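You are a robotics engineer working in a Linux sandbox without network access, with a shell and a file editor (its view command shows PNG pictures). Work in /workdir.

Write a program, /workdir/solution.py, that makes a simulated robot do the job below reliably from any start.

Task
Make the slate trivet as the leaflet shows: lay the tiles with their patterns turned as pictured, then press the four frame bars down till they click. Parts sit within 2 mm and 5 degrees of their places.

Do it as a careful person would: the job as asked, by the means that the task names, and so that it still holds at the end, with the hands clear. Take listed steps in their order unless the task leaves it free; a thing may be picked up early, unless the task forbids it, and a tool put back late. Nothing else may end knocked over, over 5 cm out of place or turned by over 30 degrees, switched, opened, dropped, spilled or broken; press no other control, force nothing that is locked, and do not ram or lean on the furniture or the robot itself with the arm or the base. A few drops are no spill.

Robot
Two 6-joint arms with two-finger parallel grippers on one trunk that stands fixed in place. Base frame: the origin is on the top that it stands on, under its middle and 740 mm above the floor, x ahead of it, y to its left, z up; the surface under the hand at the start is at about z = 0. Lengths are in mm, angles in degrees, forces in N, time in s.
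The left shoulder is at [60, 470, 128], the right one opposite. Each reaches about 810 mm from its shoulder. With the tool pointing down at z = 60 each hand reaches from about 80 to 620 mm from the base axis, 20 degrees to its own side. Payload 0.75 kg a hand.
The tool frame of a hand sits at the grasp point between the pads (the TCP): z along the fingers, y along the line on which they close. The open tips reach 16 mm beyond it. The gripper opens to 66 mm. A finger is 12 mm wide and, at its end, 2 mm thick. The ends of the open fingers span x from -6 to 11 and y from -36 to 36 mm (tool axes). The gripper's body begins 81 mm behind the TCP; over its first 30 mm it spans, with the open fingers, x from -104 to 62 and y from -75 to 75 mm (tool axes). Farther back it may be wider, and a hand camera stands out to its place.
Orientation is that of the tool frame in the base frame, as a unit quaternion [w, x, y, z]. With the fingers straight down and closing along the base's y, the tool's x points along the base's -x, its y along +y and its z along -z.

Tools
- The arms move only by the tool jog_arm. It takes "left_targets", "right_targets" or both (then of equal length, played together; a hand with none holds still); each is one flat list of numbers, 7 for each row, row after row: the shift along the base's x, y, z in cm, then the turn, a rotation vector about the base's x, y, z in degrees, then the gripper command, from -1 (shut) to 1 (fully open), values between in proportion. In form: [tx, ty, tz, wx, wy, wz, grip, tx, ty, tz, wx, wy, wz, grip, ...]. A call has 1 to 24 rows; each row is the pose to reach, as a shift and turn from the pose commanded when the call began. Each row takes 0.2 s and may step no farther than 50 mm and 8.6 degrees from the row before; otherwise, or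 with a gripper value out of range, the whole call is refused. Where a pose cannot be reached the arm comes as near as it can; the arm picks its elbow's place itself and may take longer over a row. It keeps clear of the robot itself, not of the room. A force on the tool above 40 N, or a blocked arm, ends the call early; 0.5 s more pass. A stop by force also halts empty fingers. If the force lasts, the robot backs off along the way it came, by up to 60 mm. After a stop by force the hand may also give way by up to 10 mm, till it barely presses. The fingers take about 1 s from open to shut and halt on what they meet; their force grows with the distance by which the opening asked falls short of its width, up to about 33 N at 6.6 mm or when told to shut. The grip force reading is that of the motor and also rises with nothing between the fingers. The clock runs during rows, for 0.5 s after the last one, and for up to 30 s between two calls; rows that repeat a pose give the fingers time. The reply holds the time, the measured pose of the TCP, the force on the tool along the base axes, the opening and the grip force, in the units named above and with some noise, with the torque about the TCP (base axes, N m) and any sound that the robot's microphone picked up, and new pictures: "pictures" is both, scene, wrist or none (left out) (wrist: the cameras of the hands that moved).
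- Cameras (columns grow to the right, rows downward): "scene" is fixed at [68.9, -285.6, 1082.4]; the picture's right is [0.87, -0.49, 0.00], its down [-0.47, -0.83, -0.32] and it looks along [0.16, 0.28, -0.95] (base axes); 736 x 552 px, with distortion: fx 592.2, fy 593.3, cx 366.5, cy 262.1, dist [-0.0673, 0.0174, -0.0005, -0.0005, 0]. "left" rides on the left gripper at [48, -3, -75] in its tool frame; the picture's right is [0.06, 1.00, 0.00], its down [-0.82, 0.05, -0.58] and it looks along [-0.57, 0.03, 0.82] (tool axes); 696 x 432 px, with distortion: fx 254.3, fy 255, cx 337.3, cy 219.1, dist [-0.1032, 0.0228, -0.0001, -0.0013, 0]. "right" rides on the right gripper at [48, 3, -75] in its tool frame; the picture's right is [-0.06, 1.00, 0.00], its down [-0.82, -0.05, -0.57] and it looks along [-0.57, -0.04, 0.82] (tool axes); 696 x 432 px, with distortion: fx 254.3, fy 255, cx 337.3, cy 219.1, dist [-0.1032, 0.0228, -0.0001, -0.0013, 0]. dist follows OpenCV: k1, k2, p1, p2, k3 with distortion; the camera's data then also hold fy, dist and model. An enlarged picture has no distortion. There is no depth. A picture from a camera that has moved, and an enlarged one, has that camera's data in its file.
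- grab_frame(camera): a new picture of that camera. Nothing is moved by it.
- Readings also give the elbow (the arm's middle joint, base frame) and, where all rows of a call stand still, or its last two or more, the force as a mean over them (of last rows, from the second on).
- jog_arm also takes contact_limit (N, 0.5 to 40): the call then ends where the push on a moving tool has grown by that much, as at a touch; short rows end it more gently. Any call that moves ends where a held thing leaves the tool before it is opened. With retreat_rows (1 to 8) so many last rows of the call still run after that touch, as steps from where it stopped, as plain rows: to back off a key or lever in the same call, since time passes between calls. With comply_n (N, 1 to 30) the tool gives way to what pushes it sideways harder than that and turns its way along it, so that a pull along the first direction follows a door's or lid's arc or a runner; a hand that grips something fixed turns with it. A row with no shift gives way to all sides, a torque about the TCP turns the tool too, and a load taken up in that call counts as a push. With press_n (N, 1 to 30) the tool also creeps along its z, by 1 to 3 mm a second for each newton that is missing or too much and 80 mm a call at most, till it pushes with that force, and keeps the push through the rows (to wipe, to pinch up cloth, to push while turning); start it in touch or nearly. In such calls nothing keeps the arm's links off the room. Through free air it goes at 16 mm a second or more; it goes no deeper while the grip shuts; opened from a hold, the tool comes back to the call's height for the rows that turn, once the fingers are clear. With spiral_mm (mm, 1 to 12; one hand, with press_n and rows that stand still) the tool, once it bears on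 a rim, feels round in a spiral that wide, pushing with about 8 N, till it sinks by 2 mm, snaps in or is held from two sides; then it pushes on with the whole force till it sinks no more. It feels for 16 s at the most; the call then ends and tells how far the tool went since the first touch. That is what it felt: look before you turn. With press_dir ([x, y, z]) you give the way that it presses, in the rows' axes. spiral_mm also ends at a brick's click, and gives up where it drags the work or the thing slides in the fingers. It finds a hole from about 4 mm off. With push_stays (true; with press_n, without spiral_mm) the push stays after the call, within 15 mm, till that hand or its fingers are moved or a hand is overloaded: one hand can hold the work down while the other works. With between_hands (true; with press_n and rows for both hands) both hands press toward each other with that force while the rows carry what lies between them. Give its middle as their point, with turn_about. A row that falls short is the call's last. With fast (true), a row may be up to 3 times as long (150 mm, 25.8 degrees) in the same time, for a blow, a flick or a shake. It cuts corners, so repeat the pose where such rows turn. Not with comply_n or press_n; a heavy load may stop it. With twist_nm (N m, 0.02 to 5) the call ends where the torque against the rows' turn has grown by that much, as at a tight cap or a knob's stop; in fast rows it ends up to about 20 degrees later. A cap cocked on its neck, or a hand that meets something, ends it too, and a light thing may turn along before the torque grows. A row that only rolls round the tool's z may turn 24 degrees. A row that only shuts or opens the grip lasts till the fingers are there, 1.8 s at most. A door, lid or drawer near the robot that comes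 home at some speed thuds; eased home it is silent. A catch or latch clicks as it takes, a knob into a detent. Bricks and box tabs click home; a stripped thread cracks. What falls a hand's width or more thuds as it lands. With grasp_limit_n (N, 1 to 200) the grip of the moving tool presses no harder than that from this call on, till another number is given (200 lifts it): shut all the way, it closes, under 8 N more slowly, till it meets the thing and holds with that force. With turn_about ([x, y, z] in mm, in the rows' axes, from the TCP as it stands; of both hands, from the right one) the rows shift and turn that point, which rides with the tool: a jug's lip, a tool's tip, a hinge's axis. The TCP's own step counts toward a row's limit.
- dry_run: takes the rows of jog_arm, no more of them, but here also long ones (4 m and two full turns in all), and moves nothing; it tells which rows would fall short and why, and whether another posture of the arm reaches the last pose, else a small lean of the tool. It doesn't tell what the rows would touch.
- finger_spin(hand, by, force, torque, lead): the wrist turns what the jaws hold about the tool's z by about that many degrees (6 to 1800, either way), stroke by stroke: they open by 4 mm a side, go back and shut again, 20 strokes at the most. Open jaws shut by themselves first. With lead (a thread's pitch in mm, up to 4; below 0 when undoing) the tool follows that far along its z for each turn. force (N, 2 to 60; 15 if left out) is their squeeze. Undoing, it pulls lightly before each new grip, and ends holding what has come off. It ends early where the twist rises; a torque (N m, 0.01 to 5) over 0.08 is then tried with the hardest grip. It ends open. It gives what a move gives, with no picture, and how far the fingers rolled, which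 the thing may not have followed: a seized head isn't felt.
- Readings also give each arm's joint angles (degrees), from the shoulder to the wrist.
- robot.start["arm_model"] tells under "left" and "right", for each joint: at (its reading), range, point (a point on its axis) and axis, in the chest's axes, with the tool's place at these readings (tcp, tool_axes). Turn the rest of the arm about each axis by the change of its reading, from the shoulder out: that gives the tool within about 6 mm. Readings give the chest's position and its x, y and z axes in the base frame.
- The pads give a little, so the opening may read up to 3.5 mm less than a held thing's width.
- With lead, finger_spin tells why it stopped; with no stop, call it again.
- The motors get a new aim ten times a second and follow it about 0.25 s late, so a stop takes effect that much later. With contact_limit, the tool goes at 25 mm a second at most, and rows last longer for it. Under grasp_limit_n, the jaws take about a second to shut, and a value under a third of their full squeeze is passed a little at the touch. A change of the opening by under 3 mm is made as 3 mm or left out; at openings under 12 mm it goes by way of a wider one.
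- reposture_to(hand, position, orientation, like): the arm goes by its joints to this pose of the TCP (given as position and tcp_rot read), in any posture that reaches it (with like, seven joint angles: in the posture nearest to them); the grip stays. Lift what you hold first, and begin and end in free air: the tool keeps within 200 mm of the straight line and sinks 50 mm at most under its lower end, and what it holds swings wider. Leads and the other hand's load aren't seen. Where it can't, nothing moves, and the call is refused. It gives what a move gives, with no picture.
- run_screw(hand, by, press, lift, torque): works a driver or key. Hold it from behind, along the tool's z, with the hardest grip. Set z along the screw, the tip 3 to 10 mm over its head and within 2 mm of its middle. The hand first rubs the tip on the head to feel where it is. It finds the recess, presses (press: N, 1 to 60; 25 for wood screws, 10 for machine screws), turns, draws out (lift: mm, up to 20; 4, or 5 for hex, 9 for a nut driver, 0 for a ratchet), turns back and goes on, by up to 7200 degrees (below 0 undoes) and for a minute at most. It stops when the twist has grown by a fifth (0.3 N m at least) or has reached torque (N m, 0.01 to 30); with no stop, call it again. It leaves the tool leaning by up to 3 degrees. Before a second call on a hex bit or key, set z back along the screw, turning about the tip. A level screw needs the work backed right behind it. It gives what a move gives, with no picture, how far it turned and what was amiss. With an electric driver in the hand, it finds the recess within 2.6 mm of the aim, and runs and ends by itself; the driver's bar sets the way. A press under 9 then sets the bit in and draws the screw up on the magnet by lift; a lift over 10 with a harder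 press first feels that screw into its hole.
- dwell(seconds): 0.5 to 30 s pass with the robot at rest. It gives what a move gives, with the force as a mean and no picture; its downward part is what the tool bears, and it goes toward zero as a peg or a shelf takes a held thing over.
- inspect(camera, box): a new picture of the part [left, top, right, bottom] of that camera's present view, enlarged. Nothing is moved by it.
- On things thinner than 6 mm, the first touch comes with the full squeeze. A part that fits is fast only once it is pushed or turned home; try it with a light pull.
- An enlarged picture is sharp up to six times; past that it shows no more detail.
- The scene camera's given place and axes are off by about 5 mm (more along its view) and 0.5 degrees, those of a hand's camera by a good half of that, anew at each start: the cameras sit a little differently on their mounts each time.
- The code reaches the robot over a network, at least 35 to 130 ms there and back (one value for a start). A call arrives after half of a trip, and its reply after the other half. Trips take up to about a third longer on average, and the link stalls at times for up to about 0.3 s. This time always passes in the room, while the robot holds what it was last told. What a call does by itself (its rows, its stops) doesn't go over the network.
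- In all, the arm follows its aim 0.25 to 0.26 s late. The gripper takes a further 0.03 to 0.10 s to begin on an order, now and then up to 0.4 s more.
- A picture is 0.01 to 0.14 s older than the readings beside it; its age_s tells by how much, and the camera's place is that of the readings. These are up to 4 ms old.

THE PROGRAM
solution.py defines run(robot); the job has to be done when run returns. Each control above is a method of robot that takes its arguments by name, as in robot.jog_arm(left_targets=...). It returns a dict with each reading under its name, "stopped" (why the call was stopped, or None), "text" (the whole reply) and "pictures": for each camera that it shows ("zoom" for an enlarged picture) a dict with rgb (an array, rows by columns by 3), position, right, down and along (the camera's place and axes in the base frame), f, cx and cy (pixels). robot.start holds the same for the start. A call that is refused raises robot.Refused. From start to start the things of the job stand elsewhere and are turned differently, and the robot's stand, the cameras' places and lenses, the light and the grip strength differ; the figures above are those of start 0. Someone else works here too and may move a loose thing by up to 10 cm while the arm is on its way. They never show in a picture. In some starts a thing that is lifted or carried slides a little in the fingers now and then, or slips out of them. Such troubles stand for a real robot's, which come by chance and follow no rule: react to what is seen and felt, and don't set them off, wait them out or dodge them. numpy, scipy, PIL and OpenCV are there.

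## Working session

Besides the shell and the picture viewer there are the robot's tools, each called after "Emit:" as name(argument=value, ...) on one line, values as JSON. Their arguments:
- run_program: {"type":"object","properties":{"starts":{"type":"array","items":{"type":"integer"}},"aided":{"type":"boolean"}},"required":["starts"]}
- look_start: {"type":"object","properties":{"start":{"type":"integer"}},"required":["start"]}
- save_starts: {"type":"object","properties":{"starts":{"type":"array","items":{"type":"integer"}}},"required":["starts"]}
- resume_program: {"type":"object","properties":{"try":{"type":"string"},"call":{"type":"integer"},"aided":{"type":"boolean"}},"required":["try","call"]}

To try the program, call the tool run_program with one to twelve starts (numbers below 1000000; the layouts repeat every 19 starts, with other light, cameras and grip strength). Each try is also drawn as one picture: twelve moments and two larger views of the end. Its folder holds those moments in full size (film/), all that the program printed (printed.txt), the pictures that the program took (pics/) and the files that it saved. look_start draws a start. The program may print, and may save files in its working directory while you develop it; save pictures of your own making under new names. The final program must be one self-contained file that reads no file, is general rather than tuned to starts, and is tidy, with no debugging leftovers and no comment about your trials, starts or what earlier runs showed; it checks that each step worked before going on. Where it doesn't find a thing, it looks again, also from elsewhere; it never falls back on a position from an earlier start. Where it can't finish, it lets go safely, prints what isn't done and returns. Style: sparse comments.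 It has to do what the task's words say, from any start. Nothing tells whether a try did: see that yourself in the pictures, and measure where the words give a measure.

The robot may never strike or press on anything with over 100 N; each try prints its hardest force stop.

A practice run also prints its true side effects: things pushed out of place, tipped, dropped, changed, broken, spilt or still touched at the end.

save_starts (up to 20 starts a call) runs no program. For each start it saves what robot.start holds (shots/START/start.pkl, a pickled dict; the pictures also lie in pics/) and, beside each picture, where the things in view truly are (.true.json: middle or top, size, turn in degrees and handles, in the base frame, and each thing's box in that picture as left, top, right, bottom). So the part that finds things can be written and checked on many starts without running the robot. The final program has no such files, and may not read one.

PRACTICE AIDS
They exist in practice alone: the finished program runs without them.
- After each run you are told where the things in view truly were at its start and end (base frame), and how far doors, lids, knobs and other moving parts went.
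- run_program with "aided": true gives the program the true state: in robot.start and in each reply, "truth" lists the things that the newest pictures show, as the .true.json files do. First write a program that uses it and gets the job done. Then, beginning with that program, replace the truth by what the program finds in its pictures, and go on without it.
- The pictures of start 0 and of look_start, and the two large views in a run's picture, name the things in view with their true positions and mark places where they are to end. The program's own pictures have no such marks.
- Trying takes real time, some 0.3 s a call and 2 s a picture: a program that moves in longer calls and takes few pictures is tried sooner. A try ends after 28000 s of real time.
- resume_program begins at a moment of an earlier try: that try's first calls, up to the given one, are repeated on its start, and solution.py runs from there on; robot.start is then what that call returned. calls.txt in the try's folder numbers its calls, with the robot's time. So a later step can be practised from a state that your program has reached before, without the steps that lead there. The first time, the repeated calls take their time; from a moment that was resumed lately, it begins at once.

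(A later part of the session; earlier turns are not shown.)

Emit:
run_program(starts=[62,63,64,65,66,68,69,70,71,73,74,75], aided=false)

```text
start 62: the program ran to its end; ended at 1597 s after 815 calls; force stops 0; side effects: none; picture: runs/027_start62/film.png
truly, at the start (base frame, mm): corner tile middle [323.0, 130.0, 17.0], turned 2.0 degrees; rust tile middle [243.0, 212.0, 17.0], turned -93.0 degrees; rust tile middle [339.0, -440.0, 12.0], turned -29.0 degrees; corner tile middle [323.0, -230.0, 17.0], turned -92.0 degrees; gray tile middle [403.0, 212.0, 17.0], turned -87.0 degrees; half sun tile middle [471.0, -309.0, 11.0], turned 169.0 degrees; half sun tile middle [243.0, 130.0, 17.0], turned -89.0 degrees; gray tile middle [243.0, -230.0, 17.0], turned -93.0 degrees; corner tile middle [387.0, -318.0, 17.0], turned 107.0 degrees; rust tile middle [405.0, 111.0, 17.0], turned 96.0 degrees; rust tile middle [402.0, -250.0, 17.0], turned 180.0 degrees; corner tile middle [323.0, 212.0, 17.0], turned -86.0 degrees; long frame bar middle [173.0, 90.0, 18.0], turned -90.0 degrees; long frame bar middle [173.0, -190.0, 18.0], turned -90.0 degrees; short frame bar middle [226.0, 296.0, 18.0], turned 62.0 degrees; short frame bar middle [325.0, -385.0, 18.0], turned -90.0 degrees
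truly, at the end (base frame, mm): corner tile middle [281.0, 27.0, 27.0], turned -90.0 degrees; rust tile middle [280.0, -23.0, 27.0], turned -90.0 degrees; rust tile middle [280.0, -74.0, 27.0], turned 0.0 degrees; corner tile middle [279.0, -126.0, 27.0], turned 0.0 degrees; gray tile middle [332.0, 28.0, 27.0], turned -90.0 degrees; half sun tile middle [331.0, -75.0, 27.0], turned 90.0 degrees; half sun tile middle [331.0, -24.0, 27.0], turned -90.0 degrees; gray tile middle [330.0, -127.0, 27.0], turned -90.0 degrees; corner tile middle [382.0, -127.0, 27.0], turned 90.0 degrees; rust tile middle [383.0, -24.0, 27.0], turned 90.0 degrees; rust tile middle [382.0, -75.0, 27.0], turned 180.0 degrees; corner tile middle [383.0, 28.0, 27.0], turned -180.0 degrees; long frame bar middle [244.0, -49.0, 28.0], turned -90.0 degrees; long frame bar middle [418.0, -50.0, 28.0], turned -90.0 degrees; short frame bar middle [332.0, 64.0, 28.0], turned 90.0 degrees; short frame bar middle [331.0, -162.0, 28.0], turned -90.0 degrees
Setback: the right arm was stopped: stopped in row 7 (right hand): the held thing left the tool; the commanded pose is now the measured one.
Setback: the right arm was stopped: stopped in row 11 (right hand): the held thing left the tool; the commanded pose is now the measured one.

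start 63: the program ran to its end; ended at 1855 s after 915 calls; force stops 0; side effects: none; picture: runs/027_start63/film.png
truly, at the start (base frame, mm): corner tile middle [373.0, 230.0, 17.0], turned 2.0 degrees; rust tile middle [172.0, 305.0, 11.0], turned -95.0 degrees; rust tile middle [293.0, -212.0, 17.0], turned -88.0 degrees; corner tile middle [488.0, -195.0, 17.0], turned 80.0 degrees; gray tile middle [453.0, 312.0, 17.0], turned -87.0 degrees; half sun tile middle [492.0, -307.0, 17.0], turned -9.0 degrees; half sun tile middle [198.0, 89.0, 17.0], turned 142.0 degrees; gray tile middle [293.0, -130.0, 17.0], turned -93.0 degrees; corner tile middle [366.0, -163.0, 17.0], turned 11.0 degrees; rust tile middle [482.0, 246.0, 17.0], turned 91.0 degrees; rust tile middle [453.0, -130.0, 17.0], turned -91.0 degrees; corner tile middle [352.0, 306.0, 17.0], turned -117.0 degrees; long frame bar middle [242.0, 344.0, 18.0], turned 89.0 degrees; long frame bar middle [181.0, -141.0, 8.0], turned -90.0 degrees; short frame bar middle [365.0, 425.0, 16.0], turned -39.0 degrees; short frame bar middle [389.0, -382.0, 8.0], turned 133.0 degrees
truly, at the end (base frame, mm): corner tile middle [330.0, 126.0, 27.0], turned -90.0 degrees; rust tile middle [330.0, 76.0, 27.0], turned -90.0 degrees; rust tile middle [433.0, 25.0, 27.0], turned -90.0 degrees; corner tile middle [433.0, -26.0, 27.0], turned 90.0 degrees; gray tile middle [381.0, 128.0, 27.0], turned -90.0 degrees; half sun tile middle [381.0, 76.0, 27.0], turned -90.0 degrees; half sun tile middle [381.0, 24.0, 27.0], turned 90.0 degrees; gray tile middle [382.0, -27.0, 27.0], turned -90.0 degrees; corner tile middle [331.0, -28.0, 27.0], turned 0.0 degrees; rust tile middle [433.0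, 76.0, 27.0], turned 91.0 degrees; rust tile middle [330.0, 24.0, 27.0], turned -89.0 degrees; corner tile middle [432.0, 128.0, 27.0], turned -180.0 degrees; long frame bar middle [294.0, 49.0, 28.0], turned 91.0 degrees; long frame bar middle [469.0, 51.0, 28.0], turned -90.0 degrees; short frame bar middle [381.0, 163.0, 28.0], turned -90.0 degrees; short frame bar middle [383.0, -63.0, 28.0], turned -90.0 degrees
Setback: there is no clear way.

start 64: the program ran to its end; ended at 1805 s after 865 calls; force stops 0; side effects: none; picture: runs/027_start64/film.png
truly, at the start (base frame, mm): corner tile middle [373.0, 280.0, 17.0], turned 2.0 degrees; rust tile middle [172.0, 293.0, 11.0], turned 174.0 degrees; rust tile middle [293.0, -162.0, 17.0], turned -88.0 degrees; corner tile middle [346.0, -303.0, 5.0], turned 10.0 degrees; gray tile middle [453.0, 362.0, 17.0], turned -87.0 degrees; half sun tile middle [507.0, -161.0, 13.0], turned -7.0 degrees; half sun tile middle [295.0, 360.0, 17.0], turned 8.0 degrees; gray tile middle [325.0, -83.0, 17.0], turned -3.0 degrees; corner tile middle [373.0, -162.0, 17.0], turned 88.0 degrees; rust tile middle [453.0, 280.0, 17.0], turned -88.0 degrees; rust tile middle [436.0, -115.0, 17.0], turned -174.0 degrees; corner tile middle [373.0, 362.0, 17.0], turned -86.0 degrees; long frame bar middle [223.0, 240.0, 18.0], turned -90.0 degrees; long frame bar middle [237.0, -103.0, 18.0], turned -94.0 degrees; short frame bar middle [394.0, 469.0, 17.0], turned 133.0 degrees; short frame bar middle [375.0, -235.0, 18.0], turned -90.0 degrees
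truly, at the end (base frame, mm): corner tile middle [329.0, 176.0, 27.0], turned -90.0 degrees; rust tile middle [330.0, 125.0, 27.0], turned -180.0 degrees; rust tile middle [432.0, 75.0, 27.0], turned -90.0 degrees; corner tile middle [434.0, 22.0, 27.0], turned 90.0 degrees; gray tile middle [380.0, 177.0, 27.0], turned -90.0 degrees; half sun tile middle [381.0, 74.0, 27.0], turned 91.0 degrees; half sun tile middle [381.0, 125.0, 27.0], turned -90.0 degrees; gray tile middle [382.0, 23.0, 27.0], turned -90.0 degrees; corner tile middle [331.0, 23.0, 27.0], turned 0.0 degrees; rust tile middle [432.0, 125.0, 27.0], turned 0.0 degrees; rust tile middle [330.0, 74.0, 27.0], turned -180.0 degrees; corner tile middle [432.0, 177.0, 27.0], turned -180.0 degrees; long frame bar middle [469.0, 100.0, 28.0], turned -90.0 degrees; long frame bar middle [294.0, 99.0, 28.0], turned -90.0 degrees; short frame bar middle [381.0, 213.0, 28.0], turned 90.0 degrees; short frame bar middle [382.0, -13.0, 28.0], turned -90.0 degrees

start 65: the program ran to its end; ended at 1581 s after 800 calls; force stops 0; side effects: none; picture: runs/027_start65/film.png
truly, at the start (base frame, mm): corner tile middle [373.0, 180.0, 17.0], turned 2.0 degrees; rust tile middle [299.0, 242.0, 17.0], turned 26.0 degrees; rust tile middle [344.0, -394.0, 5.0], turned 12.0 degrees; corner tile middle [373.0, -180.0, 17.0], turned -92.0 degrees; gray tile middle [453.0, 262.0, 17.0], turned -87.0 degrees; half sun tile middle [461.0, -289.0, 17.0], turned 96.0 degrees; half sun tile middle [243.0, 121.0, 17.0], turned 14.0 degrees; gray tile middle [293.0, -208.0, 17.0], turned -24.0 degrees; corner tile middle [373.0, -262.0, 17.0], turned 88.0 degrees; rust tile middle [477.0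, 173.0, 17.0], turned -89.0 degrees; rust tile middle [482.0, -208.0, 17.0], turned -75.0 degrees; corner tile middle [373.0, 262.0, 17.0], turned -86.0 degrees; long frame bar middle [206.0, 289.0, 18.0], turned -101.0 degrees; long frame bar middle [178.0, -217.0, 6.0], turned -86.0 degrees; short frame bar middle [397.0, 354.0, 18.0], turned -81.0 degrees; short frame bar middle [451.0, -394.0, 14.0], turned 46.0 degrees
truly, at the end (base frame, mm): corner tile middle [330.0, 76.0, 27.0], turned -90.0 degrees; rust tile middle [330.0, 25.0, 27.0], turned 0.0 degrees; rust tile middle [330.0, -27.0, 27.0], turned 0.0 degrees; corner tile middle [330.0, -78.0, 27.0], turned 0.0 degrees; gray tile middle [381.0, 77.0, 27.0], turned -90.0 degrees; half sun tile middle [381.0, -27.0, 27.0], turned 89.0 degrees; half sun tile middle [382.0, 24.0, 27.0], turned -90.0 degrees; gray tile middle [381.0, -78.0, 27.0], turned 0.0 degrees; corner tile middle [432.0, -78.0, 27.0], turned 90.0 degrees; rust tile middle [432.0, 25.0, 27.0], turned -90.0 degrees; rust tile middle [433.0, -26.0, 27.0], turned 0.0 degrees; corner tile middle [433.0, 76.0, 27.0], turned -180.0 degrees; long frame bar middle [294.0, -1.0, 28.0], turned -90.0 degrees; long frame bar middle [469.0, -1.0, 28.0], turned 90.0 degrees; short frame bar middle [381.0, 112.0, 28.0], turned -90.0 degrees; short frame bar middle [381.0, -114.0, 28.0], turned 90.0 degrees
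Setback: there is no clear way.

start 66: the program ran to its end; ended at 1567 s after 797 calls; force stops 0; side effects: none; picture: runs/027_start66/film.png
truly, at the start (base frame, mm): corner tile middle [373.0, 230.0, 17.0], turned 2.0 degrees; rust tile middle [349.0, 301.0, 17.0], turned -138.0 degrees; rust tile middle [347.0, -209.0, 17.0], turned 130.0 degrees; corner tile middle [308.0, -116.0, 17.0], turned -25.0 degrees; gray tile middle [478.0, 301.0, 17.0], turned -160.0 degrees; half sun tile middle [505.0, -258.0, 14.0], turned -114.0 degrees; half sun tile middle [293.0, 230.0, 17.0], turned -89.0 degrees; gray tile middle [474.0, -336.0, 12.0], turned -174.0 degrees; corner tile middle [364.0, -379.0, 5.0], turned -66.0 degrees; rust tile middle [453.0, 230.0, 17.0], turned -88.0 degrees; rust tile middle [482.0, -135.0, 17.0], turned -53.0 degrees; corner tile middle [216.0, 350.0, 17.0], turned 93.0 degrees; long frame bar middle [223.0, 190.0, 18.0], turned -90.0 degrees; long frame bar middle [198.0, -175.0, 18.0], turned 109.0 degrees; short frame bar middle [441.0, 432.0, 15.0], turned 120.0 degrees; short frame bar middle [375.0, -285.0, 18.0], turned -90.0 degrees
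truly, at the end (base frame, mm): corner tile middle [330.0, 127.0, 27.0], turned -90.0 degrees; rust tile middle [330.0, 76.0, 27.0], turned -180.0 degrees; rust tile middle [330.0, 25.0, 27.0], turned 90.0 degrees; corner tile middle [330.0, -27.0, 27.0], turned 0.0 degrees; gray tile middle [381.0, 128.0, 27.0], turned -90.0 degrees; half sun tile middle [381.0, 25.0, 27.0], turned 90.0 degrees; half sun tile middle [382.0, 76.0, 27.0], turned -90.0 degrees; gray tile middle [381.0, -27.0, 27.0], turned -180.0 degrees; corner tile middle [433.0, -26.0, 27.0], turned 90.0 degrees; rust tile middle [433.0, 76.0, 27.0], turned -90.0 degrees; rust tile middle [432.0, 25.0, 27.0], turned 0.0 degrees; corner tile middle [432.0, 128.0, 27.0], turned -180.0 degrees; long frame bar middle [469.0, 51.0, 28.0], turned -90.0 degrees; long frame bar middle [294.0, 51.0, 28.0], turned 90.0 degrees; short frame bar middle [381.0, 164.0, 28.0], turned 90.0 degrees; short frame bar middle [381.0, -62.0, 28.0], turned -90.0 degrees
Setback: there is no clear way.
Setback: there is no clear way.

start 68: the program ran to its end; ended at 1627 s after 803 calls; force stops 0; side effects: none; picture: runs/027_start68/film.png
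truly, at the start (base frame, mm): corner tile middle [373.0, 180.0, 17.0], turned 2.0 degrees; rust tile middle [202.0, 300.0, 17.0], turned 177.0 degrees; rust tile middle [360.0, -271.0, 17.0], turned -13.0 degrees; corner tile middle [402.0, -194.0, 17.0], turned 93.0 degrees; gray tile middle [453.0, 262.0, 17.0], turned -87.0 degrees; half sun tile middle [480.0, -261.0, 17.0], turned 113.0 degrees; half sun tile middle [286.0, 259.0, 17.0], turned -158.0 degrees; gray tile middle [300.0, -397.0, 5.0], turned 75.0 degrees; corner tile middle [432.0, -391.0, 11.0], turned 18.0 degrees; rust tile middle [498.0, 185.0, 16.0], turned 176.0 degrees; rust tile middle [477.0, -184.0, 17.0], turned -127.0 degrees; corner tile middle [373.0, 262.0, 17.0], turned -86.0 degrees; long frame bar middle [223.0, 140.0, 18.0], turned -90.0 degrees; long frame bar middle [190.0, -143.0, 16.0], turned -98.0 degrees; short frame bar middle [466.0, 374.0, 16.0], turned 55.0 degrees; short frame bar middle [375.0, -335.0, 18.0], turned -90.0 degrees
truly, at the end (base frame, mm): corner tile middle [329.0, 76.0, 27.0], turned -90.0 degrees; rust tile middle [329.0, 25.0, 27.0], turned -180.0 degrees; rust tile middle [330.0, -26.0, 27.0], turned 0.0 degrees; corner tile middle [433.0, -78.0, 27.0], turned 90.0 degrees; gray tile middle [380.0, 77.0, 27.0], turned -90.0 degrees; half sun tile middle [381.0, -26.0, 27.0], turned 90.0 degrees; half sun tile middle [380.0, 26.0, 27.0], turned -90.0 degrees; gray tile middle [381.0, -77.0, 27.0], turned 90.0 degrees; corner tile middle [330.0, -77.0, 27.0], turned 0.0 degrees; rust tile middle [432.0, 25.0, 27.0], turned -179.0 degrees; rust tile middle [432.0, -26.0, 27.0], turned -90.0 degrees; corner tile middle [432.0, 77.0, 27.0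], turned -179.0 degrees; long frame bar middle [468.0, 0.0, 28.0], turned -90.0 degrees; long frame bar middle [293.0, -1.0, 28.0], turned -90.0 degrees; short frame bar middle [380.0, 113.0, 28.0], turned 90.0 degrees; short frame bar middle [381.0, -113.0, 28.0], turned -90.0 degrees

start 69: the program ran to its end; ended at 1737 s after 891 calls; force stops 0; side effects: none; picture: runs/027_start69/film.png
truly, at the start (base frame, mm): corner tile middle [323.0, 230.0, 17.0], turned 2.0 degrees; rust tile middle [235.0, 352.0, 17.0], turned 58.0 degrees; rust tile middle [291.0, -228.0, 17.0], turned 153.0 degrees; corner tile middle [262.0, -356.0, 5.0], turned 153.0 degrees; gray tile middle [407.0, 343.0, 17.0], turned 49.0 degrees; half sun tile middle [339.0, -122.0, 17.0], turned -115.0 degrees; half sun tile middle [243.0, 230.0, 17.0], turned -89.0 degrees; gray tile middle [243.0, -130.0, 17.0], turned -93.0 degrees; corner tile middle [341.0, -347.0, 11.0], turned -46.0 degrees; rust tile middle [403.0, 230.0, 17.0], turned -88.0 degrees; rust tile middle [438.0, -137.0, 17.0], turned -144.0 degrees; corner tile middle [323.0, 312.0, 17.0], turned -86.0 degrees; long frame bar middle [173.0, 190.0, 18.0], turned -90.0 degrees; long frame bar middle [114.0, -115.0, 8.0], turned -84.0 degrees; short frame bar middle [407.0, 438.0, 8.0], turned 77.0 degrees; short frame bar middle [325.0, -285.0, 18.0], turned -90.0 degrees
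truly, at the end (base frame, mm): corner tile middle [281.0, 127.0, 27.0], turned -90.0 degrees; rust tile middle [281.0, 77.0, 27.0], turned 90.0 degrees; rust tile middle [281.0, 25.0, 27.0], turned 180.0 degrees; corner tile middle [384.0, -26.0, 27.0], turned 90.0 degrees; gray tile middle [332.0, 127.0, 27.0], turned 90.0 degrees; half sun tile middle [332.0, 25.0, 27.0], turned 89.0 degrees; half sun tile middle [332.0, 77.0, 27.0], turned -90.0 degrees; gray tile middle [331.0, -27.0, 27.0], turned -90.0 degrees; corner tile middle [280.0, -26.0, 27.0], turned 0.0 degrees; rust tile middle [383.0, 76.0, 27.0], turned -90.0 degrees; rust tile middle [384.0, 25.0, 27.0], turned 180.0 degrees; corner tile middle [383.0, 127.0, 27.0], turned 180.0 degrees; long frame bar middle [245.0, 51.0, 28.0], turned -90.0 degrees; long frame bar middle [419.0, 50.0, 28.0], turned -90.0 degrees; short frame bar middle [332.0, 164.0, 28.0], turned -90.0 degrees; short frame bar middle [332.0, -62.0, 28.0], turned -90.0 degrees
Setback: the right arm was stopped: stopped in row 5 (right hand): the held thing left the tool; the commanded pose is now the measured one.

start 70: the program ran to its end; ended at 1429 s after 705 calls; force stops 0; side effects: none; picture: runs/027_start70/film.png
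truly, at the start (base frame, mm): corner tile middle [135.0, -20.0, 17.0], turned -160.0 degrees; rust tile middle [73.0, 224.0, 11.0], turned -172.0 degrees; rust tile middle [205.0, -227.0, 17.0], turned 171.0 degrees; corner tile middle [283.0, -352.0, 5.0], turned 155.0 degrees; gray tile middle [389.0, 311.0, 17.0], turned -130.0 degrees; half sun tile middle [410.0, -280.0, 13.0], turned 10.0 degrees; half sun tile middle [288.0, 243.0, 17.0], turned -103.0 degrees; gray tile middle [228.0, -124.0, 17.0], turned 106.0 degrees; corner tile middle [278.0, -227.0, 17.0], turned -74.0 degrees; rust tile middle [390.0, 219.0, 17.0], turned 124.0 degrees; rust tile middle [360.0, -207.0, 17.0], turned 41.0 degrees; corner tile middle [170.0, 258.0, 17.0], turned 176.0 degrees; long frame bar middle [112.0, 323.0, 18.0], turned 0.0 degrees; long frame bar middle [76.0, 4.0, 6.0], turned -90.0 degrees; short frame bar middle [303.0, 433.0, 16.0], turned 140.0 degrees; short frame bar middle [275.0, -285.0, 18.0], turned -90.0 degrees
truly, at the end (base frame, mm): corner tile middle [231.0, 126.0, 27.0], turned -90.0 degrees; rust tile middle [333.0, 74.0, 27.0], turned 180.0 degrees; rust tile middle [231.0, 23.0, 27.0], turned 180.0 degrees; corner tile middle [332.0, -28.0, 27.0], turned 90.0 degrees; gray tile middle [282.0, 126.0, 27.0], turned 180.0 degrees; half sun tile middle [281.0, 24.0, 27.0], turned 90.0 degrees; half sun tile middle [282.0, 74.0, 27.0], turned -90.0 degrees; gray tile middle [281.0, -28.0, 27.0], turned 90.0 degrees; corner tile middle [230.0, -28.0, 27.0], turned 0.0 degrees; rust tile middle [230.0, 74.0, 27.0], turned 90.0 degrees; rust tile middle [333.0, 23.0, 27.0], turned 0.0 degrees; corner tile middle [333.0, 126.0, 27.0], turned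 180.0 degrees; long frame bar middle [194.0, 49.0, 28.0], turned -90.0 degrees; long frame bar middle [369.0, 49.0, 28.0], turned -90.0 degrees; short frame bar middle [282.0, 162.0, 28.0], turned 90.0 degrees; short frame bar middle [281.0, -64.0, 28.0], turned -90.0 degrees

start 71: the program ran to its end; ended at 1565 s after 811 calls; force stops 0; side effects: none; picture: runs/027_start71/film.png
truly, at the start (base frame, mm): corner tile middle [72.0, 221.0, 11.0], turned 170.0 degrees; rust tile middle [194.0, 322.0, 17.0], turned 133.0 degrees; rust tile middle [207.0, -409.0, 5.0], turned -83.0 degrees; corner tile middle [273.0, -180.0, 17.0], turned -92.0 degrees; gray tile middle [391.0, 251.0, 17.0], turned -164.0 degrees; half sun tile middle [410.0, -329.0, 12.0], turned -4.0 degrees; half sun tile middle [193.0, 180.0, 17.0], turned -89.0 degrees; gray tile middle [193.0, -180.0, 17.0], turned -93.0 degrees; corner tile middle [270.0, -284.0, 17.0], turned 9.0 degrees; rust tile middle [353.0, 180.0, 17.0], turned -88.0 degrees; rust tile middle [353.0, -180.0, 17.0], turned -91.0 degrees; corner tile middle [275.0, 190.0, 17.0], turned -5.0 degrees; long frame bar middle [123.0, 140.0, 18.0], turned -90.0 degrees; long frame bar middle [80.0, -207.0, 15.0], turned -109.0 degrees; short frame bar middle [292.0, 382.0, 16.0], turned -143.0 degrees; short frame bar middle [348.0, -328.0, 18.0], turned -1.0 degrees
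truly, at the end (base frame, mm): corner tile middle [334.0, 77.0, 27.0], turned 180.0 degrees; rust tile middle [333.0, 26.0, 27.0], turned 90.0 degrees; rust tile middle [231.0, -26.0, 27.0], turned -90.0 degrees; corner tile middle [231.0, -77.0, 27.0], turned 0.0 degrees; gray tile middle [282.0, 76.0, 27.0], turned -90.0 degrees; half sun tile middle [282.0, -26.0, 27.0], turned 90.0 degrees; half sun tile middle [282.0, 26.0, 27.0], turned -90.0 degrees; gray tile middle [282.0, -77.0, 27.0], turned -90.0 degrees; corner tile middle [333.0, -78.0, 27.0], turned 90.0 degrees; rust tile middle [231.0, 26.0, 27.0], turned -90.0 degrees; rust tile middle [333.0, -26.0, 27.0], turned -90.0 degrees; corner tile middle [230.0, 77.0, 27.0], turned -90.0 degrees; long frame bar middle [195.0, 0.0, 28.0], turned -90.0 degrees; long frame bar middle [369.0, 0.0, 28.0], turned -90.0 degrees; short frame bar middle [282.0, 113.0, 28.0], turned -90.0 degrees; short frame bar middle [282.0, -113.0, 28.0], turned -90.0 degrees

start 73: the program ran to its end; ended at 1669 s after 841 calls; force stops 0; side effects: none; picture: runs/027_start73/film.png
truly, at the start (base frame, mm): corner tile middle [310.0, 193.0, 17.0], turned 13.0 degrees; rust tile middle [293.0, 262.0, 17.0], turned -93.0 degrees; rust tile middle [299.0, -228.0, 17.0], turned 101.0 degrees; corner tile middle [380.0, -173.0, 17.0], turned 14.0 degrees; gray tile middle [453.0, 262.0, 17.0], turned -87.0 degrees; half sun tile middle [505.0, -257.0, 14.0], turned 94.0 degrees; half sun tile middle [174.0, 44.0, 11.0], turned -176.0 degrees; gray tile middle [343.0, -417.0, 5.0], turned -178.0 degrees; corner tile middle [373.0, -262.0, 17.0], turned 88.0 degrees; rust tile middle [384.0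, 188.0, 17.0], turned 84.0 degrees; corner tile middle [489.0, 177.0, 17.0], turned 103.0 degrees; long frame bar middle [241.0, 146.0, 18.0], turned -90.0 degrees; long frame bar middle [162.0, -169.0, 8.0], turned -83.0 degrees; short frame bar middle [349.0, 385.0, 14.0], turned -66.0 degrees; short frame bar middle [311.0, -330.0, 18.0], turned -95.0 degrees; trivet base middle [381.0, 0.0, 23.0], turned -90.0 degrees
truly, at the end (base frame, mm): corner tile middle [330.0, 76.0, 27.0], turned -90.0 degrees; rust tile middle [432.0, 24.0, 27.0], turned -90.0 degrees; rust tile middle [329.0, -27.0, 27.0], turned 90.0 degrees; corner tile middle [329.0, -78.0, 27.0], turned 0.0 degrees; gray tile middle [380.0, 76.0, 27.0], turned -90.0 degrees; half sun tile middle [381.0, -27.0, 27.0], turned 90.0 degrees; half sun tile middle [380.0, 25.0, 27.0], turned -90.0 degrees; gray tile middle [380.0, -78.0, 27.0], turned -180.0 degrees; corner tile middle [432.0, -78.0, 27.0], turned 90.0 degrees; rust tile middle [329.0, 25.0, 27.0], turned 90.0 degrees; rust tile middle [432.0, -27.0, 27.0], turned 180.0 degrees; corner tile middle [433.0, 76.0, 27.0], turned -180.0 degrees; long frame bar middle [294.0, -1.0, 28.0], turned -90.0 degrees; long frame bar middle [468.0, -1.0, 28.0], turned -90.0 degrees; short frame bar middle [381.0, 112.0, 28.0], turned -90.0 degrees; short frame bar middle [381.0, -114.0, 28.0], turned -90.0 degrees

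start 74: the program ran to its end; ended at 1752 s after 880 calls; force stops 0; side effects: none; picture: runs/027_start74/film.png
truly, at the start (base frame, mm): corner tile middle [323.0, 230.0, 17.0], turned 2.0 degrees; rust tile middle [243.0, 312.0, 17.0], turned -93.0 degrees; rust tile middle [283.0, -224.0, 17.0], turned -102.0 degrees; corner tile middle [462.0, -211.0, 13.0], turned -133.0 degrees; gray tile middle [403.0, 312.0, 17.0], turned -87.0 degrees; half sun tile middle [342.0, -345.0, 11.0], turned 24.0 degrees; half sun tile middle [243.0, 230.0, 17.0], turned -89.0 degrees; gray tile middle [292.0, -128.0, 17.0], turned 100.0 degrees; corner tile middle [362.0, -227.0, 17.0], turned -135.0 degrees; rust tile middle [426.0, 218.0, 17.0], turned -155.0 degrees; rust tile middle [403.0, -130.0, 17.0], turned -91.0 degrees; corner tile middle [319.0, 341.0, 17.0], turned 136.0 degrees; long frame bar middle [173.0, 190.0, 18.0], turned -90.0 degrees; long frame bar middle [173.0, -90.0, 18.0], turned -90.0 degrees; short frame bar middle [451.0, 376.0, 17.0], turned 94.0 degrees; short frame bar middle [325.0, -285.0, 18.0], turned -90.0 degrees
truly, at the end (base frame, mm): corner tile middle [279.0, 127.0, 27.0], turned -90.0 degrees; rust tile middle [382.0, 76.0, 27.0], turned -90.0 degrees; rust tile middle [280.0, 75.0, 27.0], turned -90.0 degrees; corner tile middle [383.0, -28.0, 27.0], turned 90.0 degrees; gray tile middle [331.0, 126.0, 27.0], turned -90.0 degrees; half sun tile middle [332.0, 24.0, 27.0], turned 90.0 degrees; half sun tile middle [332.0, 75.0, 27.0], turned -90.0 degrees; gray tile middle [331.0, -28.0, 27.0], turned 90.0 degrees; corner tile middle [281.0, -27.0, 27.0], turned 0.0 degrees; rust tile middle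 [382.0, 24.0, 27.0], turned -180.0 degrees; rust tile middle [280.0, 24.0, 27.0], turned -90.0 degrees; corner tile middle [382.0, 127.0, 27.0], turned -179.0 degrees; long frame bar middle [418.0, 50.0, 28.0], turned -90.0 degrees; long frame bar middle [244.0, 49.0, 28.0], turned -90.0 degrees; short frame bar middle [331.0, 162.0, 28.0], turned 90.0 degrees; short frame bar middle [332.0, -64.0, 28.0], turned -90.0 degrees
Setback: the left arm was stopped: stopped in row 6 (left hand): the held thing left the tool; the commanded pose is now the measured one.

start 75: the program ran to its end; ended at 2122 s after 1005 calls; force stops 0; side effects: none; picture: runs/027_start75/film.png
truly, at the start (base frame, mm): corner tile middle [373.0, 230.0, 17.0], turned 2.0 degrees; rust tile middle [312.0, 324.0, 17.0], turned -179.0 degrees; rust tile middle [387.0, -378.0, 5.0], turned -134.0 degrees; corner tile middle [373.0, -130.0, 17.0], turned -92.0 degrees; gray tile middle [476.0, 320.0, 17.0], turned 52.0 degrees; half sun tile middle [418.0, -202.0, 17.0], turned -46.0 degrees; half sun tile middle [293.0, 230.0, 17.0], turned -89.0 degrees; gray tile middle [302.0, -231.0, 17.0], turned 161.0 degrees; corner tile middle [299.0, -339.0, 11.0], turned 9.0 degrees; rust tile middle [453.0, 230.0, 17.0], turned -88.0 degrees; rust tile middle [453.0, -130.0, 17.0], turned -91.0 degrees; corner tile middle [218.0, 359.0, 17.0], turned 35.0 degrees; long frame bar middle [223.0, 190.0, 18.0], turned -90.0 degrees; long frame bar middle [223.0, -90.0, 18.0], turned -90.0 degrees; short frame bar middle [470.0, 428.0, 10.0], turned 83.0 degrees; short frame bar middle [472.0, -276.0, 18.0], turned -91.0 degrees
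truly, at the end (base frame, mm): corner tile middle [330.0, 126.0, 27.0], turned -90.0 degrees; rust tile middle [330.0, 74.0, 27.0], turned -180.0 degrees; rust tile middle [433.0, 24.0, 27.0], turned -180.0 degrees; corner tile middle [330.0, -28.0, 27.0], turned 0.0 degrees; gray tile middle [381.0, 127.0, 27.0], turned 90.0 degrees; half sun tile middle [382.0, 24.0, 27.0], turned 90.0 degrees; half sun tile middle [382.0, 75.0, 27.0], turned -90.0 degrees; gray tile middle [381.0, -28.0, 27.0], turned -180.0 degrees; corner tile middle [433.0, -28.0, 27.0], turned 90.0 degrees; rust tile middle [433.0, 75.0, 27.0], turned -90.0 degrees; rust tile middle [330.0, 24.0, 27.0], turned -90.0 degrees; corner tile middle [433.0, 127.0, 27.0], turned -180.0 degrees; long frame bar middle [469.0, 50.0, 28.0], turned -90.0 degrees; long frame bar middle [294.0, 49.0, 28.0], turned -90.0 degrees; short frame bar middle [381.0, 162.0, 28.0], turned 90.0 degrees; short frame bar middle [382.0, -64.0, 28.0], turned -90.0 degrees
Setback: a pose is out of reach.
Setback: the right arm was stopped: stopped in row 1 (right hand): the held thing left the tool; the commanded pose is now the measured one.
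Setback: the left arm was stopped: stopped in row 6 (left hand): the held thing left the tool; the commanded pose is now the measured one.
Setback: a tile does not settle in its pocket.
Setback: a tile does not settle in its pocket.
```

```bash
cd /workdir/runs; for d in 027_*; do echo "== $d: snaps: $(grep -c 'press.*True' $d/say.txt) grain: $(grep GRAIN $d/say.txt | awk '{printf "%.2f ",$4}') nudges: $(grep -c touch $d/say.txt)"; grep "press.*True" $d/say.txt | awk '{printf "%s ",$3}'; echo; done; for s in 63 65 66; do echo == $s; grep -v "  base\|hold" 027_start$s/say.txt | grep -B8 -A6 "no clear way"; done
```

```text
== 027_start62: snaps: 4 grain: 1.00  nudges: 5
6 6 16 10 
== 027_start63: snaps: 4 grain:  nudges: 7
6 6 13 13 
== 027_start64: snaps: 4 grain:  nudges: 5
6 10 13 10 
== 027_start65: snaps: 4 grain:  nudges: 4
6 6 13 13 
== 027_start66: snaps: 4 grain:  nudges: 4
6 6 10 10 
== 027_start68: snaps: 4 grain:  nudges: 4
6 6 13 10 
== 027_start69: snaps: 4 grain: 1.00  nudges: 6
6 6 13 10 
== 027_start70: snaps: 4 grain: 0.91  nudges: 2
6 6 13 16 
== 027_start71: snaps: 5 grain:  nudges: 8
2 6 10 13 13 
== 027_start73: snaps: 4 grain:  nudges: 6
6 6 13 13 
== 027_start74: snaps: 4 grain: 0.99  nudges: 9
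6 6 13 19 
== 027_start75: snaps: 4 grain:  nudges: 12
6 6 13 13 
== 63
[638]   level [ 0.08 -0.35  0.04 -0.1   0.7   4.8 ] [-2.6 -3.4  0.5]
[644]   part short 1.0 77 [ 1.42  0.3   0.12 -0.06  0.54 -0.26] [0.79 0.53 0.18 0.2  0.12 0.3 ]
[644] PEGS short [-0.06  0.64  2.47 -0.05  0.43  3.  ]
[648]   press 2 [ 0.04  0.02  0.27 -1.57 -0.68  3.21] [-3.9 -4.  12.5] False
[649]   press 6 [ 0.05  0.18  0.27 -1.92 -0.97  2.12] [-2.1 -2.8 17.5] True
[653]   part short 1.0 77 [-1.04 -0.03 -0.15  0.1  -0.06 -1.11] [0.8  0.51 0.17 0.2  0.12 0.29]
[653] PEGS short [0.04 0.45 1.39 0.04 0.5  1.86]
[653] TAKE long left 1.7 [-140.97  296.69   -9.65] 4 grasp [0. 0. 0.] [89.  0.  0.] 28.0 to [-88.45   0.     6.  ] True
[657] TROUBLE there is no clear way
[660] found again long [-138.03  294.57   -3.63] [ 0.49 -0.29] 0 74
[660] TAKE long left 1.2 [-138.03  294.57   -3.63] 0 grasp [  0.   0. 180.] [83. -0.  0.] 28.0 to [-88.45   0.     6.  ] True
[666]   part long 0.86 34 [-0.18  0.03 -0.44 -0.89  0.5  -0.11] [0.92 0.29 0.14 0.09 0.23 0.47]
[667]   grasp [ 0.1   0.47 -0.33 -1.49  1.92  0.8 ] [-1.2  0.7 -0.6]
[668]   width 16.0 [ 0.18  0.38 -0.33 -1.25  2.04  0.91] [-1.9  0.9 -0.3]
[677]   over [-0.57 -0.04 14.16] [-0.7  0.5  1.7] [-2.57  0.27 -4.84]
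== 65
[614]   level [ 0.24 -0.09 -0.13 -0.42  0.05  3.59] [-1.8  2.7 -0.3]
[620]   part short 0.96 77 [-1.86  0.06 -0.02 -0.01 -0.29 -0.77] [0.86 0.56 0.17 0.2  0.12 0.31]
[620] PEGS short [-0.01 -0.31  2.18 -0.01 -0.28  2.28]
[623]   press 2 [ 0.05  0.01  0.13 -0.54  1.22  2.89] [-3.2  1.7 11.6] False
[624]   press 6 [-0.03 -0.07  0.13 -0.92  1.21  1.68] [-1.6  2.3 18.5] True
[628]   part short 0.94 77 [ 1.33 -0.15 -0.04 -0.08 -0.15 -1.02] [0.88 0.55 0.16 0.2  0.13 0.31]
[628] PEGS short [-0.1  -0.49  1.29 -0.1  -0.38  1.13]
[628] TAKE long left 1.2 [-175.84  289.48   -7.13] 2 grasp [0. 0. 0.] [89.  0.  0.] 28.0 to [-88.45   0.     6.  ] True
[631] TROUBLE there is no clear way
[634] found again long [-173.16  289.38   -5.54] [ 0.92 -0.18] 13 49
[634] TAKE long left 1.8 [-173.16  289.38   -5.54] 13 grasp [  0.   0. 180.] [-89.   0.   0.] 28.0 to [-88.45   0.     6.  ] True
[636] TAKE long left 1.3 [-174.18  290.67   -4.95] 1 grasp [  0.   0. 180.] [83. -0.  0.] 28.0 to [-88.45   0.     6.  ] True
[642]   part long 0.94 35 [ 0.33 -0.03 -0.22  0.45  1.06  0.42] [0.96 0.28 0.13 0.09 0.2  0.44]
[645]   grasp [-0.04 -0.05 -0.18  0.84 -0.61  0.76] [ 2.  -1.   0.2]
[646]   width 15.8 [ 0.12 -0.08 -0.11  0.96 -0.45  0.49] [ 0.7  0.7 -0.4]
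== 66
[78]   above [ 2.6   2.27 -0.06 -2.42  1.43  6.92] [ 1.4 -2.1 -1. ]
[79]   down [ 2.2   2.51 -0.04 -2.43  1.61  3.73] [ 1.3 -0.6  7.3]
[80]   slid [ 2.36  2.67 -0.06  0.73 -1.6   2.6 ] [-3.9  5.6  2.1]
[81]   relaxed [ 2.44  2.75 -0.07  0.7  -1.48  2.8 ] [ 2.8 -2.9 -0.9]
[85]   part sun 1.0 44 [-1.27  0.11  0.11 -0.08 -0.37 -0.81] [1.14 0.57 0.26 0.11 0.07 0.29]
[87]   part sun 0.98 44 [ 0.96 -1.1   0.15  0.03  0.04  0.4 ] [0.54 0.92 0.25 0.07 0.11 0.3 ]
[87] SEAT sun [ 0. 26.] [-0.7  -0.86  0.23] [-0.05 -0.31 -0.54] [-1.2  -0.48 -0.61  0.11]
[87] TAKE sun right 9.4 [ 125.92 -308.65   -8.47] 18 grasp [-7.85  7.85 89.75] [0.  6.  0.5] 59.0 to [  0. -26.   5.] True
[89] TROUBLE there is no clear way
[93] found again sun [ 124.75 -308.33  -10.46] [-1.17  0.31] 16 32
[93] TAKE sun right 11.8 [ 124.75 -308.33  -10.46] 16 grasp [-15.69 -15.69 -89.  ] [-0. -6.  1.] 59.0 to [  0. -26.   5.] True
[93] TROUBLE there is no clear way
[96] found again sun [ 124.81 -308.11  -10.64] [0.06 0.22] 16 32
[96] TAKE sun right 7.9 [ 124.81 -308.11  -10.64] 16 grasp [0. 0. 0.] [0. 0. 0.] 59.0 to [  10. -180.   -5.] False
[99]   part sun 0.97 44 [ 0.49  1.18 -0.41 -0.18  0.27  2.82] [1.09 0.6  0.23 0.11 0.07 0.32]
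[101]   part sun 0.97 44 [-0.    0.53 -0.16  0.01 -0.01  0.46] [0.8  0.45 0.21 0.1  0.06 0.23]
[103]   grasp [ 0.01 -0.16 -0.13  1.36 -0.09  0.4 ] [-1.  -0.4 -1.2]
[104]   width 46.9 [ 0.04 -0.   -0.14  1.22 -0.08  0.39] [1.1 0.8 0.5]
```

View /workdir/runs/027_start75/film.png

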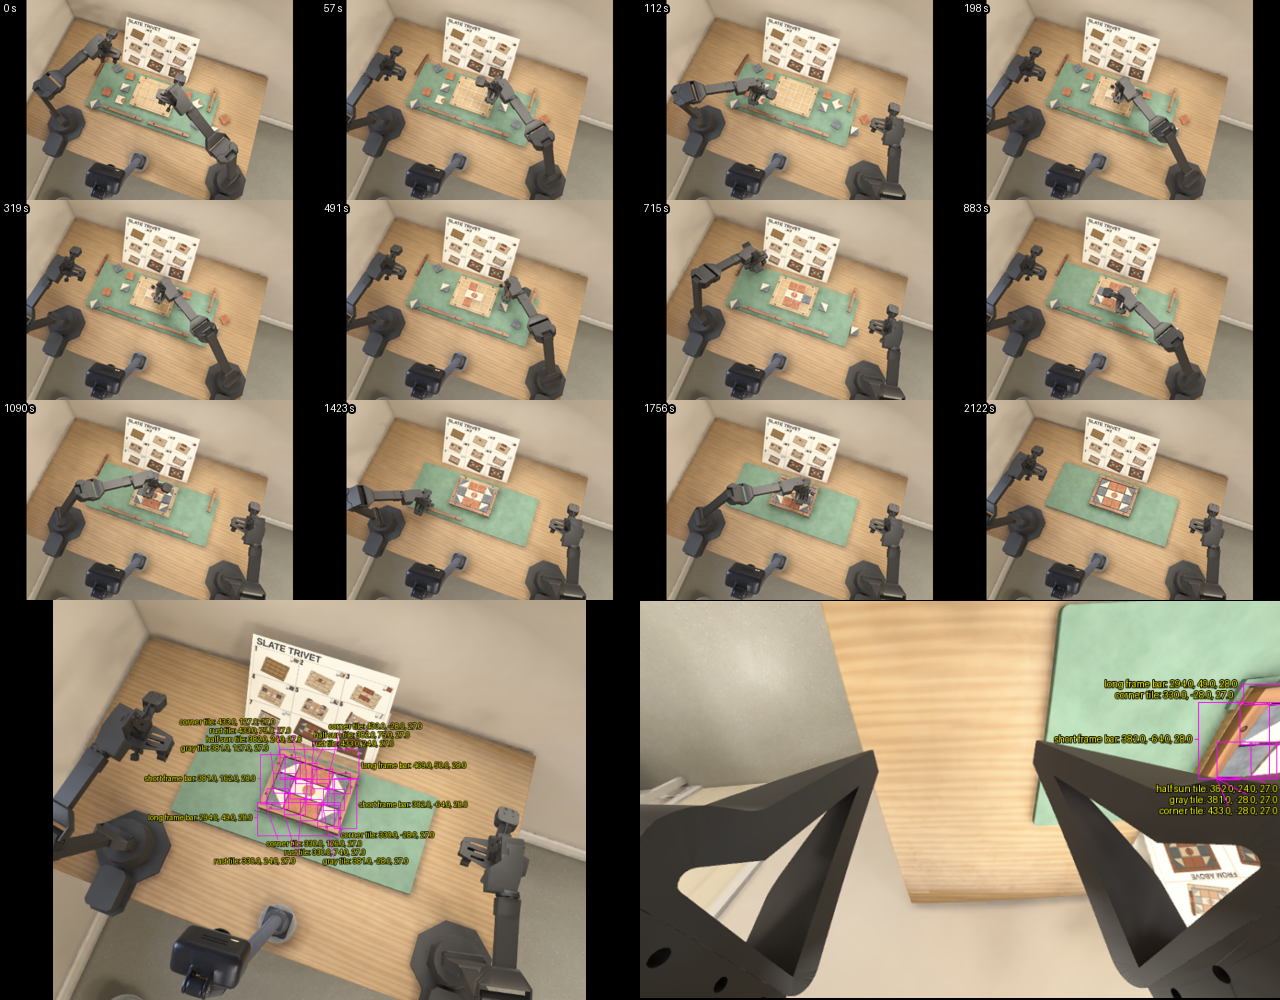

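```bash
cd /workdir/runs; grep -v "  base\|hold" 027_start75/say.txt | grep -B10 -A6 "out of reach" | cut -c1-190; echo ......; grep "SEAT\|TROUBLE\|TAKE\|found\|touch" 027_start75/say.txt | tail -62 | cut -c1-190
```

```text
[94]   part sun 1.0 35 [ 0.39  2.28  0.35 -1.44 -0.68  4.72] [1.22 0.81 0.2  0.09 0.07 0.29]
[97]   part sun 1.0 35 [-0.1   0.21 -0.   -0.05 -0.09  0.04] [0.8  0.53 0.17 0.07 0.06 0.21]
[99]   grasp [ 0.2   0.02  0.02  0.9   0.8  -0.14] [0.1 0.3 0. ]
[100]   width 47.0 [ 0.2   0.02  0.02  1.19  1.   -0.14] [0.1 0.3 0.3]
[113]   inward [1. 1. 0.]
[113]   above [-2.53  2.66  0.01 -2.56 -2.14  6.85] [ 3.2  3.  -0.2]
[114]   down [-2.36  2.35 -0.17 -1.46 -1.17  3.54] [0.4 0.8 4.3]
[115]   slid [-2.77  2.55  0.33 -0.47  1.31  2.7 ] [ -7.8 -10.7   3.4]
[116]   slid [1. 0.] 2 [-2.45  2.57  0.16 -0.47  1.42  2.52] [-2.5 -1.1  5.4]
[117]   slid [1. 0.] 4 [-1.61  1.47 -2.43 24.84 -9.19  8.11] [-0.2 -0.7 -0.9]
[117] TROUBLE a pose is out of reach
[126]   down 0 [ 0.05 -0.37  0.33  0.1   0.74  2.16] [0.1 0.1 1.4]
[131] found again sun [ -88.41 -182.19   -6.86] [ 1.46 -2.92] 3 32
[131] TAKE sun right 1.9 [ -88.41 -182.19   -6.86] 3 grasp [-15.69   0.   179.32] [0.  0.  0.5] 59.0 to [  0. -26.   5.] True
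[134]   part sun 1.0 35 [0.51 2.08 0.11 0.48 1.1  3.44] [1.3  0.87 0.21 0.1  0.07 0.3 ]
[137]   part sun 1.0 35 [ 0.08  0.18 -0.03  0.16 -0.23  0.12] [0.78 0.52 0.17 0.07 0.06 0.2 ]
[139]   grasp [ 0.07 -0.1   0.17  0.46  1.17  0.44] [-0.3 -0.7  0.6]
......
[396] TAKE corner left 3.8 [ -7.88 181.18  -7.2 ] 2 grasp [0. 0. 0.] [0. 0. 0.] 59.0 to [-52.  78.   5.] True
[421] SEAT corner [-52.  78.] [-0.36  0.06  0.03] [-0.73 -0.18 -0.41] [-0.53 -0.58 -0.23 -0.28]
[421] TAKE corner right 4.3 [  -7.41 -178.94   -6.99] 1 grasp [ 0.  0. 90.] [0. 0. 0.] 59.0 to [-52. -78.   5.] True
[452] SEAT corner [-52. -78.] [ 0.53 -0.18  0.09] [-0.52  0.33  0.16] [-0.14  0.31  0.02  0.46]
[452] TAKE corner left 5.3 [-163.99  310.21   -4.28] 1 grasp [ -0.  -0. -90.] [0. 0. 0.] 59.0 to [52. 78.  5.] True
[460] found again corner [-113.6   322.54   -6.48] [50.39 12.33] 5 23
[460] TAKE corner left 4.6 [-113.6   322.54   -6.48] 5 grasp [ -0.  -0. -90.] [0. 0. 0.] 59.0 to [52. 78.  5.] True
[493] SEAT corner [52. 78.] [-0.09  0.18  0.1 ] [-0.04  0.48 -0.04] [-0.15 -0.08 -0.    0.07]
[493] TAKE corner right 6.8 [ -81.63 -391.27  -13.82] 15 grasp [-7.85  7.85 89.75] [-0.  -6.   0.5] 59.0 to [ 52. -78.   5.] True
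[531] SEAT corner [ 52. -78.] [0.06 0.33 0.02] [-0.52 -0.44  0.4 ] [0.23 0.51 0.28 0.56]
[537] SEAT rust [ 52. -26.] [ 0.8  -0.06 -0.12] [-0.23  0.67 -0.26] [ 0.05  0.1  -0.62 -0.57]
[543] SEAT sun [  0. -26.] [-0.17 -0.04 -0.87] [-0.09 -0.12 -0.12] [-0.04 -0.07 -0.18 -0.21]
[551] SEAT sun [ 0. 26.] [ 0.04 -0.49  0.05] [ 0.42 -0.35 -0.33] [-0.52 -0.11 -0.56 -0.14]
[556] SEAT rust [-52.  26.] [-0.93 -0.96  0.07] [ 0.23 -0.66 -0.66] [-0.68 -1.45  0.13 -0.65]
[562] SEAT rust [-52. -26.] [ 0.34 -0.13 -0.11] [-0.46  0.38 -0.12] [-0.32 -0.03 -0.21  0.08]
[569] SEAT gray [  0. -78.] [ 1.15 -0.18 -0.07] [0.31 0.34 0.74] [0.18 1.14 0.33 1.29]
[575] SEAT rust [52. 26.] [ 0.5  -0.16 -0.08] [ 0.   -0.54  0.23] [-0.05  0.37  0.09  0.5 ]
[581] SEAT gray [ 0. 78.] [-0.3   0.17  0.14] [-0.13  0.3   0.46] [0.66 0.41 0.52 0.27]
[581] TAKE short left 1.1 [ 86.38 377.03  -4.88] 42 grasp [0. 0. 0.] [-47.6   0.    0. ] 28.0 to [  0.  114.4   6. ] True
[583] TAKE short left 1.1 [ 90.05 378.2  -16.41] 2 grasp [0. 0. 0.] [53.6  0.   0. ] 28.0 to [  0.  114.4   6. ] True
[618] TAKE short right 1.4 [  92.43 -326.7    -5.29] 1 grasp [0. 0. 0.] [-47.6   0.    0. ] 28.0 to [   0.  -114.4    6. ] True
[656] TAKE long right 0.6 [-157.79 -139.33   -6.02] 2 grasp [0. 0. 0.] [89.  0.  0.] 28.0 to [-88.45   0.     6.  ] True
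[692] TAKE long left 1.6 [-158.12  139.57   -7.82] 4 grasp [0. 0. 0.] [89.  0.  0.] 28.0 to [88.45  0.    6.  ] True
[735] SEAT rust [ 52. -26.] [ 0.05 -0.46 -0.17] [-0.56  0.34 -0.03] [-0.2   0.18 -0.25  0.14]
[741] SEAT rust [52. 26.] [ 0.86  0.24 -0.09] [-0.15 -0.32 -0.18] [-0.44  0.28 -0.64  0.08]
[745] SEAT corner [52. 78.] [-1.4   1.08  0.73] [-0.33 -0.07 -0.17] [-1.21 -0.04 -0.3   0.87]
[748]   touch [-0.09 -0.05 -0.31 -0.38  0.84  2.06] [-3.7  4.5 14.5] [0.33 0.07 0.17] [0.81 0.59 0.  ]
[756] SEAT corner [52. 78.] [-0.99  1.1  -0.23] [ 0.57 -0.29 -0.12] [-1.   -0.16 -0.07  0.76]
[762] SEAT rust [52. 26.] [ 0.09 -0.95 -0.15] [-0.28 -0.51  0.15] [-0.28 -0.21  0.52  0.59]
[767] SEAT gray [ 0. 78.] [ 0.53 -0.94 -0.19] [-0.03  0.41 -0.88] [-1.49 -1.05 -0.71 -0.26]
[771] SEAT corner [-52.  78.] [-1.27 -0.91 -0.07] [-0.16 -0.2   0.29] [-0.62  0.14  0.44  1.2 ]
[775] SEAT rust [-52.  26.] [-0.84 -0.01 -0.1 ] [ 0.52 -0.62 -0.23] [ 0.12 -0.59  0.12 -0.58]
[780] SEAT rust [-52. -26.] [ 0.62 -0.48  0.07] [-0.23  0.42 -0.1 ] [-0.56 -0.04 -0.16  0.36]
[786] SEAT corner [-52. -78.] [ 1.25  0.12 -0.01] [0.47 0.62 0.25] [-0.22  0.82 -0.32  0.72]
[794] SEAT gray [  0. -78.] [ 3.47 -2.25 -0.37] [ 0.25  0.6  -0.49] [-2.89  0.01 -1.02  1.88]
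[800]   touch [-0.38 -0.27 -0.1   0.03 -0.59  3.17] [-2.6  5.  16.1] [-0.25 -0.6   0.49] [-0.49 -0.87  0.  ]
[809] SEAT gray [  0. -78.] [ 4.56 -3.51 -0.13] [ 0.4  -0.29 -0.03] [-3.43  0.39 -0.5   3.32]
[816]   touch [ 0.07 -0.12 -0.13 -0.73 -0.2   2.54] [-2.1  4.  14.6] [-0.4   0.29  0.03] [-0.82 -0.58  0.  ]
[827] SEAT gray [  0. -78.] [ 1.17 -1.5  -0.01] [-0.41 -0.36 -0.98] [-2.1  -1.12 -0.84  0.14]
[833]   touch [-0.4  -0.1   0.12  0.18 -0.01  3.37] [-1.1  4.6 16.8] [0.41 0.36 0.98] [-0.17  0.99  0.  ]
[846] SEAT gray [  0. -78.] [ 3.37 -0.8  -0.16] [-0.06  0.55  0.09] [-1.67  1.16 -1.    1.83]
[854]   touch [-0.32 -0.04  0.12  0.08  0.62  2.46] [ 0.2  2.8 13.1] [ 0.06 -0.55 -0.09] [-0.11 -0.99  0.  ]
[864] SEAT gray [  0. -78.] [ 0.96 -1.75 -0.23] [-0.15 -0.33 -1.17] [-2.31 -1.51 -0.85 -0.04]
[870]   touch [-0.42  0.1   0.19  0.46  0.09  3.73] [-1.4  3.7 14.2] [0.15 0.33 1.17] [-0.98  0.18  0.  ]
[875] TROUBLE a tile does not settle in its pocket
[881] found again gray [ -1.16 -77.17   7.26] [-1.16  0.83] 1 37
[890] SEAT gray [  0. -78.] [-1.9  -0.81  0.03] [-1.01 -0.89  3.53] [3.99 2.4  4.66 3.07]
[896]   touch [-0.06 -0.06  0.21 -0.22  1.53 -0.94] [-0.9  2.2 14.6] [ 1.01  0.89 -3.53] [0.49 0.87 0.  ]
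[907] SEAT gray [  0. -78.] [ 3.07 -0.42 -0.01] [-0.19  0.66 -0.41] [-1.88  0.7  -1.53  1.05]
[913]   touch [-0.43 -0.01 -0.21  0.18 -0.01  2.77] [-3.5  3.4 16.4] [ 0.19 -0.66  0.41] [ 0.05 -1.    0.  ]
[923] SEAT gray [  0. -78.] [ 5.42 -2.23 -0.26] [ 0.41 -0.19  0.43] [-2.79  1.75 -0.94  3.6 ]
[929]   touch [-0.02 -0.07  0.03 -0.92  0.11  1.88] [-5.4  8.8 16.3] [-0.41  0.19 -0.43] [-0.62 -0.79  0.  ]
[939] SEAT gray [  0. -78.] [ 1.46 -1.74 -0.31] [ 0.13 -0.38 -0.92] [-2.26 -1.04 -0.81  0.42]
[945]   touch [-0.15 -0.23 -0.04 -0.07  0.84  3.04] [-1.2  2.5 14.6] [-0.13  0.38  0.92] [-1.   -0.04  0.  ]
[957] SEAT gray [  0. -78.] [ 4.25 -1.94 -0.13] [-0.09  0.18  0.22] [-2.38  1.17 -0.76  2.8 ]
[964]   touch [-0.25 -0.13  0.19 -0.09  0.42  2.2 ] [-0.3  0.6 14.1] [ 0.09 -0.18 -0.22] [-0.31 -0.95  0.  ]
[969] TROUBLE a tile does not settle in its pocket
[975] found again gray [ -0.55 -77.59   6.58] [-0.55  0.41] 1 38
[983] SEAT gray [  0. -78.] [ 0.91 -0.16 -0.06] [-0.39 -0.33 -0.85] [-1.3  -0.54 -1.17 -0.4 ]
[989] SEAT corner [-52. -78.] [ 0.51 -0.38 -0.05] [-0.38 -0.18 -0.09] [-0.47 -0.04 -0.15  0.28]
[995] SEAT sun [  0. -26.] [-0.03  0.51 -0.53] [-0.08 -0.1  -0.25] [-0.45 -0.02 -0.48 -0.05]
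[1002] SEAT corner [ 52. -78.] [-0.51 -0.04 -0.02] [-0.5  -0.33  0.28] [0.51 0.47 0.08 0.05]
```

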